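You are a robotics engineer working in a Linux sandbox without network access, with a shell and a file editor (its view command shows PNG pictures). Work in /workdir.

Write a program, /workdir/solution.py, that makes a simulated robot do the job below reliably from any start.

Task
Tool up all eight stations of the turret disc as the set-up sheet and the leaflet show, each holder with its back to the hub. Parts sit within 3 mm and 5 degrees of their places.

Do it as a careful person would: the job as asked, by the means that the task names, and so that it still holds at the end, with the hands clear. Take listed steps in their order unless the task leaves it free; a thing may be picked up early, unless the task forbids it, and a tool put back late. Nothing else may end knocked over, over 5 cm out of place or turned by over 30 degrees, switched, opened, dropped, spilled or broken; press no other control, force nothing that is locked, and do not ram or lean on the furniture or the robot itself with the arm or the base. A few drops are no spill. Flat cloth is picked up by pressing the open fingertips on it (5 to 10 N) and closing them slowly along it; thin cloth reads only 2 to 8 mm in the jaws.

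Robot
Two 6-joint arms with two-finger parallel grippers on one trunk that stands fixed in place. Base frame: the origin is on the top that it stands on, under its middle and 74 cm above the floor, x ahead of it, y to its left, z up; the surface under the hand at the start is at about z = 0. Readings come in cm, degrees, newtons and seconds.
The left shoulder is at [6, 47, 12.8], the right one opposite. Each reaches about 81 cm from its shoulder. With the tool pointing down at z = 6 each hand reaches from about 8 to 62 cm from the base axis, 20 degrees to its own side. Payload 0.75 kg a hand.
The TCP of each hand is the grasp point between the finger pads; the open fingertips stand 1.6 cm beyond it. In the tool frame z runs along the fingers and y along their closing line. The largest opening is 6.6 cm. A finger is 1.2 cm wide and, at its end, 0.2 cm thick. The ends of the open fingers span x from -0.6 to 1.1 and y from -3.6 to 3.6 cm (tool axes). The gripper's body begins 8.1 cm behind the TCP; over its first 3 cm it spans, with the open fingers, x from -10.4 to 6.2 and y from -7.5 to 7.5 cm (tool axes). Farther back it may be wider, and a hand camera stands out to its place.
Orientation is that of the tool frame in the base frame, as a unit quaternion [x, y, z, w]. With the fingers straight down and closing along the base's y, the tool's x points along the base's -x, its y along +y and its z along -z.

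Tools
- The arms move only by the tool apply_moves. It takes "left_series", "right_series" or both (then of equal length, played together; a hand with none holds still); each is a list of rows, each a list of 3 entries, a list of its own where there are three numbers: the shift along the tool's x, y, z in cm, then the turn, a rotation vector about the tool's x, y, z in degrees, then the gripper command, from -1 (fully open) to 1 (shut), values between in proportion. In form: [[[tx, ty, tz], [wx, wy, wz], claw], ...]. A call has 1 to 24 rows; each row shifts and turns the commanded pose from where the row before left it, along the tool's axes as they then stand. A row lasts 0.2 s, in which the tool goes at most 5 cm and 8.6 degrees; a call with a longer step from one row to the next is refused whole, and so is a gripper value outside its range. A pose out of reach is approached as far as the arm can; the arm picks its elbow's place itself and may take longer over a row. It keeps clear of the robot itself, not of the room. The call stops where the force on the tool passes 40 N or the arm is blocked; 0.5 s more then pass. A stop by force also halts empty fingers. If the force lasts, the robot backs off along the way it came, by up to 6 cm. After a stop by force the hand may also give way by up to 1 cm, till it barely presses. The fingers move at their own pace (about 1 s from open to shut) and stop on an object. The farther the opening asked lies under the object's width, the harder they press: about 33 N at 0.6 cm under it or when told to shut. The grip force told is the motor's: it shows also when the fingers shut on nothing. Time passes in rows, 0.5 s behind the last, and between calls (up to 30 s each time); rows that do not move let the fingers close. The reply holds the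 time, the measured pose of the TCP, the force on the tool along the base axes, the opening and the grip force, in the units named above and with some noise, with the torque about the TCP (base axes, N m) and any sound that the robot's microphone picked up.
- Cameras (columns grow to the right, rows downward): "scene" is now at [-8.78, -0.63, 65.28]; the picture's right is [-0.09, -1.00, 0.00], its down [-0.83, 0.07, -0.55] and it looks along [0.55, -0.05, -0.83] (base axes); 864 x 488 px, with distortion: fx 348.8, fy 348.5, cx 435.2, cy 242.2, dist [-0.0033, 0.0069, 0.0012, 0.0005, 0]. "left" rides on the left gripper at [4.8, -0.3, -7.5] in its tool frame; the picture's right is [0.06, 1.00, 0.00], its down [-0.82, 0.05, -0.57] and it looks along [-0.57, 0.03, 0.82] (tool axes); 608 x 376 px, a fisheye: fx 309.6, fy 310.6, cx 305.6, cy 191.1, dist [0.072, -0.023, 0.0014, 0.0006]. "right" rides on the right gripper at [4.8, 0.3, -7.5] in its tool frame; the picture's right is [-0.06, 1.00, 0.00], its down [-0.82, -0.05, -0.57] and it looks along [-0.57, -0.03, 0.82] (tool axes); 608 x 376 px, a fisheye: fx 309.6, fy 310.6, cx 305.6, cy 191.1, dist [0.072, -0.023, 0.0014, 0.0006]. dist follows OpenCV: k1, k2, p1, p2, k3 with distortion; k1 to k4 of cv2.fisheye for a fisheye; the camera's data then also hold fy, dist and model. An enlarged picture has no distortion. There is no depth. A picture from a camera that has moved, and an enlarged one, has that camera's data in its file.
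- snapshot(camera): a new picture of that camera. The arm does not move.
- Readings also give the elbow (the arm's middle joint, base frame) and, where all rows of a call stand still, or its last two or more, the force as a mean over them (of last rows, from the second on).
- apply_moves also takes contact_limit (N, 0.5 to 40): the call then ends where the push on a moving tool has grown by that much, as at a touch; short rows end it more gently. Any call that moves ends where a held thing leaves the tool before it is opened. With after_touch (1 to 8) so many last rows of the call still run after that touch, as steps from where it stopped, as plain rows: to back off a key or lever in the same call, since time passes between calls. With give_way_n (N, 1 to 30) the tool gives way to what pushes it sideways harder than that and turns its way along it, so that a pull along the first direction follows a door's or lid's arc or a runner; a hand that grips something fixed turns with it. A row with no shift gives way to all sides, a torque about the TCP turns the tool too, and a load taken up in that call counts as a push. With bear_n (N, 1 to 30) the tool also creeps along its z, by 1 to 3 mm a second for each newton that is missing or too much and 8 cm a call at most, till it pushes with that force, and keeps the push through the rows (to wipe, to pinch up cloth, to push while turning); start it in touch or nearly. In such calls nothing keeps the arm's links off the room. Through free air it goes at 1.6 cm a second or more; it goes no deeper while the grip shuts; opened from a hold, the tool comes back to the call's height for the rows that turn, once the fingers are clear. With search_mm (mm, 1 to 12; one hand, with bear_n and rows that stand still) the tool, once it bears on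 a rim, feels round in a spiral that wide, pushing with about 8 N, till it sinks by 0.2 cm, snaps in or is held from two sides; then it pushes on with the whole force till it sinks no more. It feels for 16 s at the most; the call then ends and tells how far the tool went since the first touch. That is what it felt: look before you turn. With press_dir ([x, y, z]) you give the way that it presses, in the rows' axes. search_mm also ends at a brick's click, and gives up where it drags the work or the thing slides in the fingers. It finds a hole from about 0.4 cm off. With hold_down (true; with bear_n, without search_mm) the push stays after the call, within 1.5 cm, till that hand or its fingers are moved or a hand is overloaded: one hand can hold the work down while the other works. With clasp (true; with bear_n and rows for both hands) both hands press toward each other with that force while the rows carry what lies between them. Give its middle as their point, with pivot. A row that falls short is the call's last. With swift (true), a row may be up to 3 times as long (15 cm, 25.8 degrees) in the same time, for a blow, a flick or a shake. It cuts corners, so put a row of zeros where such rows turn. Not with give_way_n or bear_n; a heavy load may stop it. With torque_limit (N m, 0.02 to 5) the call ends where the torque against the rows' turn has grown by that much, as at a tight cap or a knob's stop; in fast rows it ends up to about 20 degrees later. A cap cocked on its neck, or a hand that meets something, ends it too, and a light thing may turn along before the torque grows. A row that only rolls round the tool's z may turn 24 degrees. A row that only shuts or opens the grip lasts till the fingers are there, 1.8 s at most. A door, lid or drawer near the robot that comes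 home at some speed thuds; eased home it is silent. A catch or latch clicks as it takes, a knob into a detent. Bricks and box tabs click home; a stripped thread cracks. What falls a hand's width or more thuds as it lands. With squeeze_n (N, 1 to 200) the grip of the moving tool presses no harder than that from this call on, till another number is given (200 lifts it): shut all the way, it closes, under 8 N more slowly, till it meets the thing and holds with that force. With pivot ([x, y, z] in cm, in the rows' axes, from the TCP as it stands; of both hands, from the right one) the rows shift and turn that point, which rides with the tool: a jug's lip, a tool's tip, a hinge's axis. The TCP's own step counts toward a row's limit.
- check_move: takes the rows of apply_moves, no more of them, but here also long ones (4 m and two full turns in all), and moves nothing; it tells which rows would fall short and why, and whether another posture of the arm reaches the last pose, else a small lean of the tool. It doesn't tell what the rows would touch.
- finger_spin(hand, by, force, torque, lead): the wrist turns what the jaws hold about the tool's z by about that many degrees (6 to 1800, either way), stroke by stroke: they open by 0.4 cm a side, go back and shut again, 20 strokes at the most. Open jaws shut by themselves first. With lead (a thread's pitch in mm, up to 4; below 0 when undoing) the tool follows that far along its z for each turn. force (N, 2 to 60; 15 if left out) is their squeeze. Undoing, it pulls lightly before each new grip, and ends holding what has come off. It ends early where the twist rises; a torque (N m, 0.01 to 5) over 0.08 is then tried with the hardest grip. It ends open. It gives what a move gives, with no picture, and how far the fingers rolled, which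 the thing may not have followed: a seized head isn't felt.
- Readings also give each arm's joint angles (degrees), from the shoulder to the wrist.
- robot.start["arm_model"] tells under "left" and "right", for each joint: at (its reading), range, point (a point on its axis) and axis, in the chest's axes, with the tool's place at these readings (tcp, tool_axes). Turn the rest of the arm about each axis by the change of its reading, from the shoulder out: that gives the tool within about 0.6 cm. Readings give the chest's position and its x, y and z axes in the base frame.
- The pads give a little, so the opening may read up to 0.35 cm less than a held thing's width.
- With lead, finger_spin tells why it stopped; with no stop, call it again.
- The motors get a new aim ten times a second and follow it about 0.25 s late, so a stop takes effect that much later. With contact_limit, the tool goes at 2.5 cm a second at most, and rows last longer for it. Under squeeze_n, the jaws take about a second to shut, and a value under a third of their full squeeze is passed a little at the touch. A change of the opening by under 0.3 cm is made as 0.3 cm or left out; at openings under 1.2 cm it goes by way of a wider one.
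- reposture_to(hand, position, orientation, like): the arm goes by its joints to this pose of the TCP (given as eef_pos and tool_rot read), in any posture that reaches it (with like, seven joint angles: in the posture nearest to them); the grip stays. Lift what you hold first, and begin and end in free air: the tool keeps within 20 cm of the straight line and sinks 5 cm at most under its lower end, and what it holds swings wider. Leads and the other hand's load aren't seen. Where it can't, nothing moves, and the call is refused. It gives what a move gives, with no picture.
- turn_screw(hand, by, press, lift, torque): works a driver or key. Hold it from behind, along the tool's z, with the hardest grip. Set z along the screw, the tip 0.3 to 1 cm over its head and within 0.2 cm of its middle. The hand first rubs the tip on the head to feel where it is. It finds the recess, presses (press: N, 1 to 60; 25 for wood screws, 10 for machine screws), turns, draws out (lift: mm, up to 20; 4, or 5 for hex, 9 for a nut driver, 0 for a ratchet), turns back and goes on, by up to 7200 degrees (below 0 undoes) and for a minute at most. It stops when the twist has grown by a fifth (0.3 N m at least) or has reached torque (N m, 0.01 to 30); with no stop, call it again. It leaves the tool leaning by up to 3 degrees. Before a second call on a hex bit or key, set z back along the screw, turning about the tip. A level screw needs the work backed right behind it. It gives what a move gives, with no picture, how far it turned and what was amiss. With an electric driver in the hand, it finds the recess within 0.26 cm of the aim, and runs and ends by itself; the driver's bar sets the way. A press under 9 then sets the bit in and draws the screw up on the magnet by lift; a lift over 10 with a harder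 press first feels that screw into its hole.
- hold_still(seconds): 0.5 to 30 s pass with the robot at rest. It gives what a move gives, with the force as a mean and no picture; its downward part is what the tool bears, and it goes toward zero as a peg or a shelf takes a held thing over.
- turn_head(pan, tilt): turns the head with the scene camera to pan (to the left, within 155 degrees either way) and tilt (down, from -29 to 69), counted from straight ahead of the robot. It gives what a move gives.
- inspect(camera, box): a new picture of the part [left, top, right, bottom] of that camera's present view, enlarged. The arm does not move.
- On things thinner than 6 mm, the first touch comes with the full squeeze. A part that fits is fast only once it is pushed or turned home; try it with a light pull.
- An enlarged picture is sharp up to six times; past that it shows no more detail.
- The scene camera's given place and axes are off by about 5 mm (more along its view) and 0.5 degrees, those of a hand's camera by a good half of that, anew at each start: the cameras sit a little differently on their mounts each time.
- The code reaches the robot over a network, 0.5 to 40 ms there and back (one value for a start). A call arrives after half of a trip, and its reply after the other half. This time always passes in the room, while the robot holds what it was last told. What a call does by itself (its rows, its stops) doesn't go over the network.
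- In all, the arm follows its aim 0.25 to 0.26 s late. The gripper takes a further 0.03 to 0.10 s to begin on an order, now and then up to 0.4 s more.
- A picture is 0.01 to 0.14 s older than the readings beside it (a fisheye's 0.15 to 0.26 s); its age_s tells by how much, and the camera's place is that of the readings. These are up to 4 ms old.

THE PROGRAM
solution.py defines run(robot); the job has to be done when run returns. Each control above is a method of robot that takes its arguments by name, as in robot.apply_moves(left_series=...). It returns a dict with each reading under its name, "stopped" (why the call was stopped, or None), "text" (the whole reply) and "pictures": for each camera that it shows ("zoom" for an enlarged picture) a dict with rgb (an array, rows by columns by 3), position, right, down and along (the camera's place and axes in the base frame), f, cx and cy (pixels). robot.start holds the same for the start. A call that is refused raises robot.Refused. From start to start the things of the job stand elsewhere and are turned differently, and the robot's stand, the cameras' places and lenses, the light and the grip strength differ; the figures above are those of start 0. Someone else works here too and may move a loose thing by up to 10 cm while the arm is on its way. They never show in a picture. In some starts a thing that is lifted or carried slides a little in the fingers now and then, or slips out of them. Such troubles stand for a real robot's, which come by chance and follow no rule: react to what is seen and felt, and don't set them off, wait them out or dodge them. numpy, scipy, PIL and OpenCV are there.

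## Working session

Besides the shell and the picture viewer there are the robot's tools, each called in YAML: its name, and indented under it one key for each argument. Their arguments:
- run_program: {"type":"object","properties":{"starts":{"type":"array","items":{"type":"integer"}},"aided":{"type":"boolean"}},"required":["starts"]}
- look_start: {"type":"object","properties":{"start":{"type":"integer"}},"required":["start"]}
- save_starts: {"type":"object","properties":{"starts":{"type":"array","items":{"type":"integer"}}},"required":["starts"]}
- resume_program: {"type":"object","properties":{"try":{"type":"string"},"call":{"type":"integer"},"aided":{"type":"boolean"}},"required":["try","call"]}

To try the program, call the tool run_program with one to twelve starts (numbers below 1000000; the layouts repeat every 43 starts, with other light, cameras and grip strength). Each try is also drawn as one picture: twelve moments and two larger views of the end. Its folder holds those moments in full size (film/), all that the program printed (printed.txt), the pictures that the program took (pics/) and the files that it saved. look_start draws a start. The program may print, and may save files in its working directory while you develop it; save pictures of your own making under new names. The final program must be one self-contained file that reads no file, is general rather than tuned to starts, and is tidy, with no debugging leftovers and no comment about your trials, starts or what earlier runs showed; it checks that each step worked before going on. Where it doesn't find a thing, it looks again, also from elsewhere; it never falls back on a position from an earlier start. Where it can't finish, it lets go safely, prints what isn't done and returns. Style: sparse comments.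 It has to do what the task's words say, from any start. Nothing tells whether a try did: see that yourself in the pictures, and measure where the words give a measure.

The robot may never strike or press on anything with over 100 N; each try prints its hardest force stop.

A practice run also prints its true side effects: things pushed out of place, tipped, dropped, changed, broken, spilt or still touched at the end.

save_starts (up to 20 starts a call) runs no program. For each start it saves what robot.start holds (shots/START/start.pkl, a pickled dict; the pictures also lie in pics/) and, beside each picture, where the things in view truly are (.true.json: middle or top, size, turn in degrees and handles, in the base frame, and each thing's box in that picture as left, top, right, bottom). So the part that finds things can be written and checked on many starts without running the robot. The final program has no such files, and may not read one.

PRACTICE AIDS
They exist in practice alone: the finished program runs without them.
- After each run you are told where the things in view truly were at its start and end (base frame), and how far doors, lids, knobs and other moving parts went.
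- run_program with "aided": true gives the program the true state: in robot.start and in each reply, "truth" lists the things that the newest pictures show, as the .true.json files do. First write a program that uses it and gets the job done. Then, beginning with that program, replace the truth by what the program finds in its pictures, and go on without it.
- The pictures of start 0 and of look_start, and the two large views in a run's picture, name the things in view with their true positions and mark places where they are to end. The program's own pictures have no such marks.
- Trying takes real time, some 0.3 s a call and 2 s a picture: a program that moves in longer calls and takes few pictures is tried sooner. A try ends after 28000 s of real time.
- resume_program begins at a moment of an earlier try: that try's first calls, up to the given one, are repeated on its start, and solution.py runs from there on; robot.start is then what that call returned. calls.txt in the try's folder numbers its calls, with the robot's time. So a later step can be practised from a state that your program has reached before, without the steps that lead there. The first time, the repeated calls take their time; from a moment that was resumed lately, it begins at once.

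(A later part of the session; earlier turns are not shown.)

View /workdir/tmp/o.png

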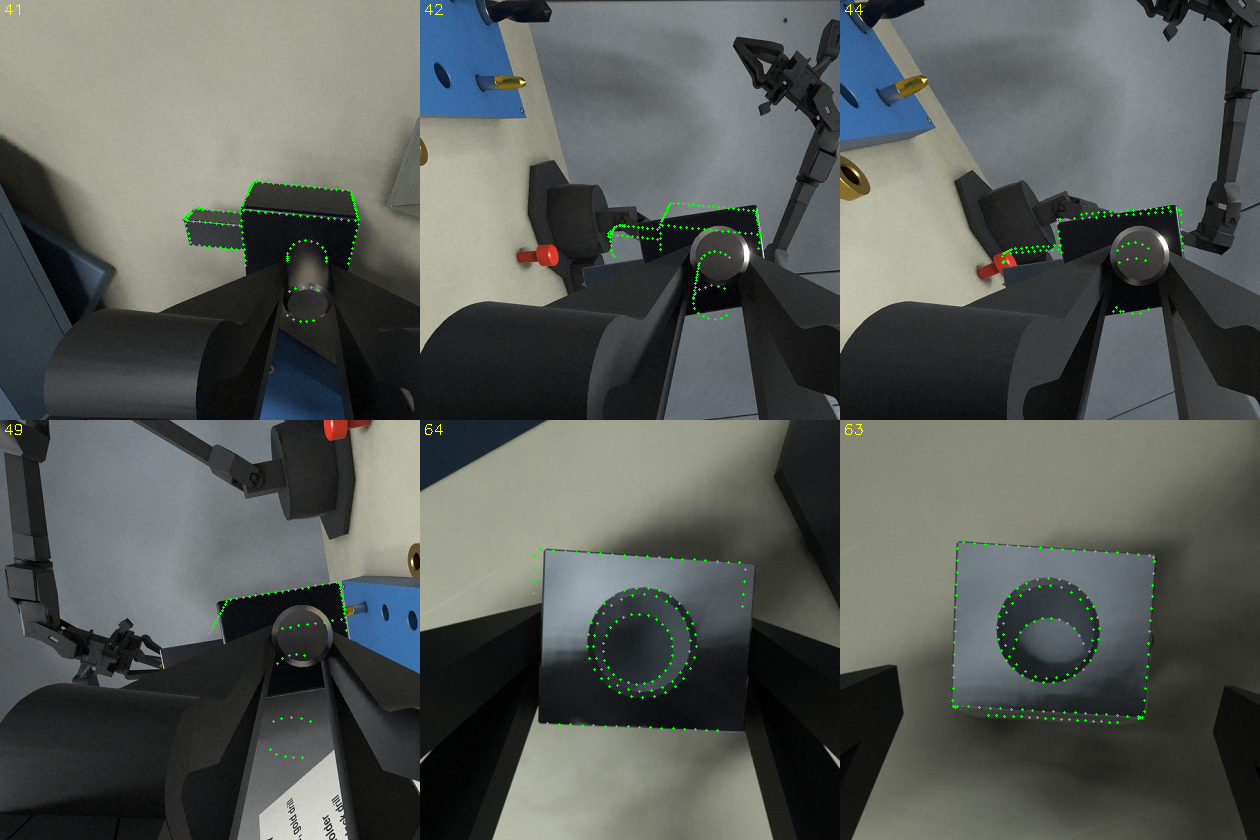

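```bash
cd /workdir; wc -l src/*; cat src/a_geometry.py src/b_models.py
```

```text
   214 src/a_geometry.py
   240 src/b_models.py
   299 src/c_arm.py
   190 src/d_vision.py
   379 src/e_cell.py
   130 src/f_finder.py
   242 src/g_planner.py
   366 src/h_job.py
     5 src/z_run.py
  2065 total
"""Tools up the turret disc. Lengths are in cm and angles in radians, unless a name says degrees."""
import collections
import contextlib
import functools
import itertools

import cv2
import numpy as np
from scipy.optimize import least_squares
from scipy.spatial import ConvexHull, cKDTree
from scipy.spatial.transform import Rotation

rad, deg, norm = np.radians, np.degrees, np.linalg.norm
X, Y, Z = np.eye(3)


class Trouble(Exception):
    """A step did not go as planned."""


# ---------------------------------------------------------------- poses

def pose(R=np.eye(3), p=(0, 0, 0)):
    R, p = np.asarray(R), np.asarray(p, float)
    T = np.zeros(np.broadcast_shapes(R.shape[:-2], p.shape[:-1]) + (4, 4))
    T[..., :3, :3], T[..., :3, 3], T[..., 3, 3] = R, p, 1
    return T


def shift(p):
    return pose(p=p)


def inv(T):
    R = T[..., :3, :3].swapaxes(-1, -2)
    return pose(R, -(R @ T[..., :3, 3:])[..., 0])


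def move(T, P):
    P = np.asarray(P, float)
    if P.ndim == 1:
        return T[..., :3, :3] @ P + T[..., :3, 3]
    return P @ T[..., :3, :3].swapaxes(-1, -2) + T[..., None, :3, 3]


def turn(axis, angle):
    angle = np.asarray(angle, float)
    i, j = (axis + 1) % 3, (axis + 2) % 3
    R = np.zeros(angle.shape + (3, 3))
    R[..., axis, axis] = 1
    R[..., i, i] = R[..., j, j] = np.cos(angle)
    R[..., j, i] = np.sin(angle)
    R[..., i, j] = -R[..., j, i]
    return R


rx, ry, rz = (functools.partial(turn, axis) for axis in range(3))


def twist(d):
    d = np.asarray(d, float)
    return pose(Rotation.from_rotvec(d[..., 3:]).as_matrix(), d[..., :3])


def untwist(T):
    return np.concatenate([T[..., :3, 3], Rotation.from_matrix(T[..., :3, :3]).as_rotvec()], -1)


def turned(T, point, axis, degrees):
    return [shift(point) @ twist([0, 0, 0, *rad(angle) * axis]) @ shift(-point) @ T for angle in degrees]


def flat(x, y, yaw):
    return pose(rz(yaw), [x, y, 0])


def yaw_of(T):
    return np.arctan2(T[1, 0], T[0, 0])


def unit(v):
    return v / (norm(v, axis=-1, keepdims=True) + 1e-12)


# ---------------------------------------------------------------- shapes

FAR = 3.0  # clearances are not told apart beyond this


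def polygon(radius, sides, z):
    a = (np.arange(sides) + 0.5) * 2 * np.pi / sides
    return np.c_[radius * np.cos(a), radius * np.sin(a), np.full(sides, z)]


def rectangle(x0, x1, y0, y1, z):
    return np.array([[x0, y0, z], [x1, y0, z], [x1, y1, z], [x0, y1, z]], float)


def along(a, b, step):
    n = max(2, round(norm(b - a) / step))
    return a + np.outer((np.arange(n) + 0.5) / n, b - a)


class Shape:
    """Convex solids, for clearance and occlusion, and the edges that a camera sees of them."""

    def __init__(self, step=0.25, skin_step=0.7):
        self.step, self.skin_step = step, skin_step
        self.hulls, self.drums, self.bores, self.marks = [], [], [], []
        self.skin = np.zeros((0, 3))

    def line(self, a, b):
        P = along(a, b, self.step)
        self.marks.append(np.c_[P, np.tile(unit(b - a), (len(P), 1)), P])

    def loop(self, P):
        for a, b in zip(P, np.roll(P, 1, 0)):
            self.line(a, b)

    def ring(self, centre, radius, axis=2, sunk=0.0):
        n = max(8, round(2 * np.pi * radius / self.step))
        a = 2 * np.pi * (np.arange(n)[:, None] + 0.5) / n
        u, v, w = np.roll(np.eye(3), -axis - 1, 0)
        P = centre + radius * (np.cos(a) * u + np.sin(a) * v)
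        self.marks.append(np.c_[P - sunk * w, np.cos(a) * v - np.sin(a) * u, P])

    def loft(self, *sections, edges=True):
        planes = ConvexHull(np.vstack(sections)).equations
        self.hulls.append(planes[np.unique(planes.round(4), axis=0, return_index=True)[1]])
        ends = [(a, b) for P in (sections[0], sections[-1]) for a, b in zip(P, np.roll(P, 1, 0))]
        sides = [(a, b) for P, Q in zip(sections, sections[1:]) for a, b in zip(P, Q)]
        long = [along(a, b, self.skin_step) for a, b in ends + sides if norm(b - a) > 1.2 * self.skin_step]
        self.skin = np.vstack([self.skin, *sections, *long])
        for a, b in (ends + sides) * edges:
            self.line(a, b)

    def box(self, x0, x1, y0, y1, z0, z1, edges=True):
        self.loft(rectangle(x0, x1, y0, y1, z0), rectangle(x0, x1, y0, y1, z1), edges=edges)

    def drum(self, radius, z0, z1):
        self.loft(polygon(radius, 12, z0), polygon(radius, 12, z1), edges=False)
        self.drums.append((radius, z0, z1))
        self.ring(z0 * Z, radius)
        self.ring(z1 * Z, radius)

    def bore(self, centre, radius, depth):
        self.ring(centre, radius, sunk=0.1)
        self.ring(centre, radius, sunk=depth)
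        self.bores.append((centre, radius, self.marks.pop()))

    def done(self):
        most = max(map(len, self.hulls))
        planes = np.stack([h[np.arange(most) % len(h)] for h in self.hulls], 1).astype(np.float32)
        self.normals, self.offsets = planes[..., :3], planes[..., 3:]
        low, high = self.skin.min(0), self.skin.max(0)
        self.mid, self.half = (low + high) / 2, (high - low) / 2
        self.radius = norm(self.skin - self.mid, axis=1).max()
        self.marks = np.vstack(self.marks) if self.marks else np.zeros((0, 9))
        return self

    def edges(self, eye):
        """Rows of: a point, its edge's direction, and the point to test for being hidden."""
        rows = [self.marks]
        for radius, z0, z1 in self.drums:
            spread = np.arccos(min(1, radius / max(np.hypot(*eye[:2]), 1e-6)))
            for a in np.arctan2(eye[1], eye[0]) + np.array([-spread, spread]):
                foot = radius * np.array([np.cos(a), np.sin(a), 0])
                P = along(foot + z0 * Z, foot + z1 * Z, self.step)
                rows.append(np.c_[P, np.tile(Z, (len(P), 1)), P])
        for centre, radius, floor in self.bores:
            if eye[2] > centre[2]:
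                through = eye + (floor[:, :3] - eye) * (eye[2] - centre[2]) / (eye[2] - floor[:, 2:3])
                rows.append(np.c_[floor[:, :6], through][norm(through - centre, axis=1) < radius - 0.08])
        return np.vstack(rows)

    def _over_planes(self, V):
        return (self.normals.reshape(-1, 3) @ V.T.astype(np.float32)).reshape(*self.normals.shape[:2], len(V))

    def distance(self, P, far=FAR):
        near = (np.abs(P - self.mid) < self.half + far).all(-1)
        d = np.full(near.shape, far)
        if near.any():
            d[near] = np.minimum((self._over_planes(P[near]) + self.offsets).max(0).min(0), far)
        return d

    def hides(self, eye, P, grow=-0.02):
        start = self._over_planes(eye[None]) + self.offsets - grow
        rate = self._over_planes(P - eye)
        t = -start / np.where(np.abs(rate) < 1e-9, 1e-9, rate)
        enter = np.where(rate <= -1e-9, t, 0).max(0).clip(0)
        leave = np.where(rate > -1e-9, t, 1).min(0).clip(None, 1)
        return (enter < leave).any(0)


def clearance(a, poses, b, T):
    """How far shape a, at each of the poses, stays from shape b at T."""
    A = inv(T) @ poses
    gap = np.full(len(A), FAR)
    near = norm(np.maximum(np.abs(move(A, a.mid) - b.mid) - b.half, 0), axis=1) < a.radius + FAR
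    if near.any():
        A = A[near]
        gap[near] = np.minimum(b.distance(move(A, a.skin)).min(1), a.distance(move(inv(A), b.skin)).min(1))
    return gap


class Thing:
    def __init__(self, shape, T):
        self.shape, self.T = shape, T


def block(*bounds):
    s = Shape(skin_step=3)
    s.box(*bounds, edges=False)
    return s.done()


# ---------------------------------------------------------------- the work place

DISC_TOP, HUB_TOP, RACK_TOP, STATION_RADIUS = 7.0, 7.86, 3.59, 9.41
TRIANGLE = np.array([[-1.58, 0, HUB_TOP + 0.02], [0.78, 1.18, HUB_TOP + 0.02], [0.78, -1.18, HUB_TOP + 0.02]])
HOLDER_HOLES = [(x, y, 0.95) for x in (-7, 0, 7) for y in (-4, 5.5)]
TOOL_HOLES = [(-3.5, 9, 0.97), (-3.5, 3, 0.97), (3.5, 9, 1.17), (3.5, 3, 1.17)]
DRILL_HOLES = [(-3.5, -3, 0.75), (3.5, -3, 0.75), (3.5, -9, 1.15)]


def station(number):
    """A part's frame at that station, in the disc's frame, whose -x points to station 1."""
    R = rz(np.pi + (number - 1) * np.pi / 4)
    return pose(R, R[:, 0] * STATION_RADIUS + DISC_TOP * Z)


def disc_shape():
    s = Shape(0.6, 1.0)
    for apothem, z0, z1 in ((12.78, 2.95, DISC_TOP), (7.465, DISC_TOP, HUB_TOP)):
        s.loft(*(polygon(apothem / np.cos(np.pi / 8), 8, z) for z in (z0, z1)))
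    s.box(-9.93, 9.93, -9.93, 9.93, 0, 1.0)
    s.box(-3, 3, -12.7, 12.7, 0, 2.95, edges=False)
    s.step = 0.4
    for k in range(8):
        s.ring(station(k)[:3, 3], 0.96)
        s.ring(station(k)[:3, 0] * 2.6 + 7.93 * Z, 0.45)
    return s.done()


def rack_shape(half_x, half_y, holes):
    s = Shape(0.6, 1.0)
    s.box(-half_x, half_x, -half_y, half_y, 0, RACK_TOP)
    s.step = 0.3
    for x, y, radius in holes:
        s.ring(np.array([x, y, RACK_TOP]), radius)
    return s.done()


def stand_shape():
    s = Shape(1.0, 2.0)
    foot, ridge = rectangle(-9.65, 9.65, -21, 21, 0), rectangle(-0.1, 0.1, -21, 21, 26.5)
    s.loft(foot, ridge, edges=False)
    s.loop(np.array([foot[0], foot[3], ridge[3], ridge[0]]))
    return s.done()


def post_shape(*tiers):
    s = Shape(skin_step=2.5)
    for radius, z0, z1 in tiers:
        s.loft(polygon(radius, 8, z0), polygon(radius, 8, z1), edges=False)
    return s.done()


def add_fingers(s, gap):
    sections = [(1.6, -0.58, 0.58, 0.22), (-1, -1.4, 1.4, 1.3), (-3.2, -2.1, 2.2, 2.2), (-5.3, -2.7, 3, 2.6),
                (-8.1, -2.3, 2.3, 2.9)]
    for side in (1, -1):
        s.loft(*(rectangle(x0, x1, side * gap / 2, side * (gap / 2 + t), z) for z, x0, x1, t in sections), edges=False)
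    return s


@functools.lru_cache(None)
def fingers_shape(gap):
    return add_fingers(Shape(skin_step=3), gap).done()


@functools.lru_cache(None)
def _gripper_shape(gap):
    s = add_fingers(Shape(skin_step=0.9), gap)
    s.skin_step = 1.6
    for bounds in ((-3.6, 3.6, -7.9, 7.9, -11.6, -7.8), (2.5, 6.6, -1.6, 1.6, -9.9, -6.9),
                   (-10.9, -2, -2.9, 2.9, -15.4, -9.1), (-3.7, 3.7, -3.7, 3.7, -22, -11.3)):
        s.box(*bounds, edges=False)
    return s.done()


def gripper_shape(gap):
    return _gripper_shape(round(gap * 5) / 5)


DISC = disc_shape()
HOLDER_RACK = rack_shape(10.5, 9.5, HOLDER_HOLES)
TOOL_RACK = rack_shape(6.5, 12, TOOL_HOLES)
STAND = stand_shape()
HEAD_POST = post_shape((6, 0, 3), (3.5, 3, 60))
ARM_BASE = post_shape((11.3, 0, 2), (7.2, 2, 16))
WALL = block(-40, 90, -10, 10, 0, 80)
LINK = block(-1, 31, -3.5, 3.5, -3.5, 3.5)


# ---------------------------------------------------------------- the parts
# A part's frame lies on its axis where it sits on its seat, with z up and x to its front.

def black_holder_shape():
    s = Shape()
    s.box(-1.78, 2.58, -1.78, 1.78, 0.02, 2.98)
    s.box(2.58, 5.22, -0.585, 0.585, 1.13, 2.32)
    s.loft(*(np.array([[4.45, 0, z], [5.05, 0.49, z], [5.83, 0, z], [5.05, -0.49, z]]) for z in (2.32, 2.66)))
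    s.drum(0.8, -2.86, 0)
    for x in (-0.435, 1.374):
        s.ring(np.array([x, 0, 3.16]), 0.43)
    return s.done()


BORE_X, BORE_Z, BORE_DEPTH = 0.3, 3.6, 3.1
SET_SCREWS = np.array([[2.73, 0, 1.34], [2.73, 0, 2.63]])


def silver_holder_shape():
    s = Shape()
    s.box(-1.79, 2.59, -1.79, 1.79, 0.01, BORE_Z)
    s.drum(0.8, -2.86, 0)
    s.ring(np.array([BORE_X, 0, BORE_Z]), 1.15)
    s.bore(np.array([BORE_X, 0, BORE_Z]), 1.03, BORE_DEPTH)
    for centre in SET_SCREWS:
        s.ring(centre, 0.35, axis=0)
    return s.done()


def stopper_shape():
    s = Shape()
    s.drum(1.5, 0.05, 1.65)
    s.ring(1.8 * Z, 1.3)
    s.drum(0.8, -2.86, 0.05)
    return s.done()


SLEEVE_TOP = 1.2


def sleeve_shape():
    s = Shape(0.2)
    s.drum(1.35, 0.02, SLEEVE_TOP)
    s.drum(0.99, -2.5, 0.02)
    s.ring(SLEEVE_TOP * Z, 0.74)
    s.ring(SLEEVE_TOP * Z, 0.626, sunk=0.13)
    return s.done()


def drill_shape(radius, depth, length, point):
    s = Shape(0.25)
    s.drum(radius, -depth, 3.6 - depth)
    s.drum(0.95 * radius, 3.6 - depth, length - depth - point)
    s.skin = np.vstack([s.skin, (length - depth) * Z])
    return s.done()


TABLE, BLUE, STEEL, RED, BRASS = range(5)
UPRIGHT, OVERTURNED, ON_SIDES = np.eye(3), rx(np.pi), [rx(np.pi / 2), rx(-np.pi / 2)]
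Pinch = collections.namedtuple("Pinch", "centre axis width backs cost")
Grasps = collections.namedtuple("Grasps", "grips widths costs")


class Kind:
    """A kind of part.

    rests: the ways in which it can lie on a level top. mouth: where it takes the next part.
    pinches: where the fingers may close on it, with the TCP short of that centre by one of the backs.
    """

    def __init__(self, name, shape, hue, weight, rests, pinches, is_round=True, is_drill=False, mouth=None):
        self.name, self.shape, self.hue, self.weight, self.pinches, self.mouth = name, shape, hue, weight, pinches, mouth
        self.is_round, self.is_drill, self.depth = is_round, is_drill, -shape.skin[:, 2].min()
        self.shank = min(shape.drums, key=lambda drum: drum[1])[0]
        self.balance, self.stands = shape.mid if is_round else np.array([0.5, 0, 1.3]), mouth is not None or hue == RED
        self.least_score = 0.3 if is_drill else 0.38
        self.spins = pose(rz(rad(np.arange(0, 360, 15 if is_round else 360))))
        self.lookalikes = [pose()]
        self.rests = []
        for R in rests:
            yaws = [0] if is_round and abs(R[2, 2]) > 0.99 else range(0, 360, 10)
            foot = [*(R @ shape.mid)[:2], (shape.skin @ R[2]).min()]
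            self.rests += [pose(rz(rad(yaw))) @ pose(R, -np.array(foot)) for yaw in yaws]

    def grasps(self):
        """The tool's poses in the part's frame."""
        found = []
        for centre, axis, width, backs, cost in self.pinches:
            first = -Z if abs(axis[2]) < 0.5 else X
            angles = rad(np.arange(0, 181 if self.is_round else 360, 15))
            for back, y in itertools.product(backs, (axis, -axis)):
                z = np.outer(np.cos(angles), first) + np.outer(np.sin(angles), np.cross(axis, first))
                grips = pose(np.stack([np.cross(y, z), 0 * z + y, z], -1), centre - back * z)
                for spare, room in ((0.3, 0.03), (0.9, 0.22), (1.7, 0.22)):
                    grips = grips[clearance(gripper_shape(width + spare), grips, self.shape, pose()) > room]
                found += [(grip, width, cost + 0.8 * (back - backs[0])) for grip in grips]
        return Grasps(*map(np.array, zip(*found)))


def drill(name, radius, depth, length, point, hue, weight):
    heights = np.arange(5.8, length - point - 0.3, 1.2)
    pinches = [Pinch((h - depth) * Z, X, 2 * radius, (0.3,), 0.15 * (h - 5.8)) for h in heights]
    pinches += [Pinch((h - depth) * Z, X, 2 * radius, (0.3,), 0.5) for h in (1.3, 3.5)]
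    shape = drill_shape(radius, depth, length, point)
    return Kind(name, shape, hue, weight, [UPRIGHT, ry(np.pi / 2)], pinches, is_drill=True)


SHANK = [Pinch(-1.75 * Z, rz(rad(a))[:, 0], 1.6, (0.4, 0.9), 0.8) for a in (0, 20, 45, 70, 90, 110, 135, 160)]
BLACK = Kind("black holder", black_holder_shape(), STEEL, 4.3,
             [UPRIGHT, OVERTURNED, *ON_SIDES, ry(rad(42)), ry(-np.pi / 2)],
             [Pinch((0.3, 0, 1.55), Y, 3.56, (0.5, 1.3, 2.1), 0), Pinch((2, 0, 1.55), Z, 3.05, (0.5, 1.2), 0.5),
              Pinch((-1.45, 0, 1.55), Z, 3.05, (0.8, 1.4), 1.5), Pinch((0.4, 0, 1.55), Z, 3.05, (2.75,), 2),
              Pinch((3.8, 0, 1.72), Y, 1.17, (0.4, 0.9), 1.2), Pinch((3.7, 0, 1.72), Z, 1.19, (0.7, 1.1), 1.5),
              Pinch((0.4, 0, 1.2), X, 4.36, (2.5,), 2), Pinch((0.4, 0, 0.2), X, 4.36, (0.8, 1.5), 2), *SHANK],
             is_round=False)
SILVER = Kind("silver holder", silver_holder_shape(), STEEL, 4.0,
              [UPRIGHT, OVERTURNED, *ON_SIDES, ry(np.pi / 2), ry(-np.pi / 2)],
              [Pinch((0.3, 0, 1.7), Y, 3.58, (0.5, 1.3, 2.1), 0), Pinch((0.45, 0, 2), X, 4.48, (0.6, 1.2, 2), 0.6),
               Pinch((2, 0, 1.8), Z, 3.6, (0.5, 1.2), 0.5), *SHANK],
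              is_round=False, mouth=shift([BORE_X, 0, BORE_Z]))
SILVER.lookalikes.append(flat(0.8, 0, np.pi))
STOPPER = Kind("red stopper", stopper_shape(), RED, 0.5, [UPRIGHT, OVERTURNED, ry(rad(86))],
               [Pinch(1.05 * Z, X, 3.0, (0.45, 0.75, 1.1), 0), SHANK[0]])
SLEEVE = Kind("brass sleeve", sleeve_shape(), BRASS, 0.9, [UPRIGHT, OVERTURNED, ry(rad(84))],
              [Pinch(0.75 * Z, X, 2.7, (0.6, 0.95, 1.2), 0), Pinch(-1.5 * Z, X, 1.98, (0.4, 0.9), 0.5)],
              mouth=shift(SLEEVE_TOP * Z))
GOLD_DRILL = drill("gold drill", 0.6, 3.0, 7.8, 0.5, BRASS, 0.7)
REAMER = drill("reamer", 0.6, 3.0, 11.5, 0.05, STEEL, 1.0)
BLACK_DRILL = drill("black drill", 1.0, 2.6, 10.5, 0.6, STEEL, 2.4)

# The set-up sheet's stations, in the order of the leaflet's steps.
STEPS = [(BLACK, (1, 4, 6)), (SILVER, (2, 5, 8)), (STOPPER, (3, 7)), (SLEEVE, (2, 8)),
         (GOLD_DRILL, (2,)), (REAMER, (8,)), (BLACK_DRILL, (5,))]


class Part(Thing):
    """T is None while its place is unknown; arm is set while it is held, and station once it is seated."""

    def __init__(self, kind, T=None):
        super().__init__(kind.shape, T)
        self.kind, self.arm, self.station, self.last_seen = kind, None, None, np.zeros(3)

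    def lose(self):
        self.last_seen, self.T = self.centre, None

    @property
    def centre(self):
        return move(self.T, self.shape.mid)
```

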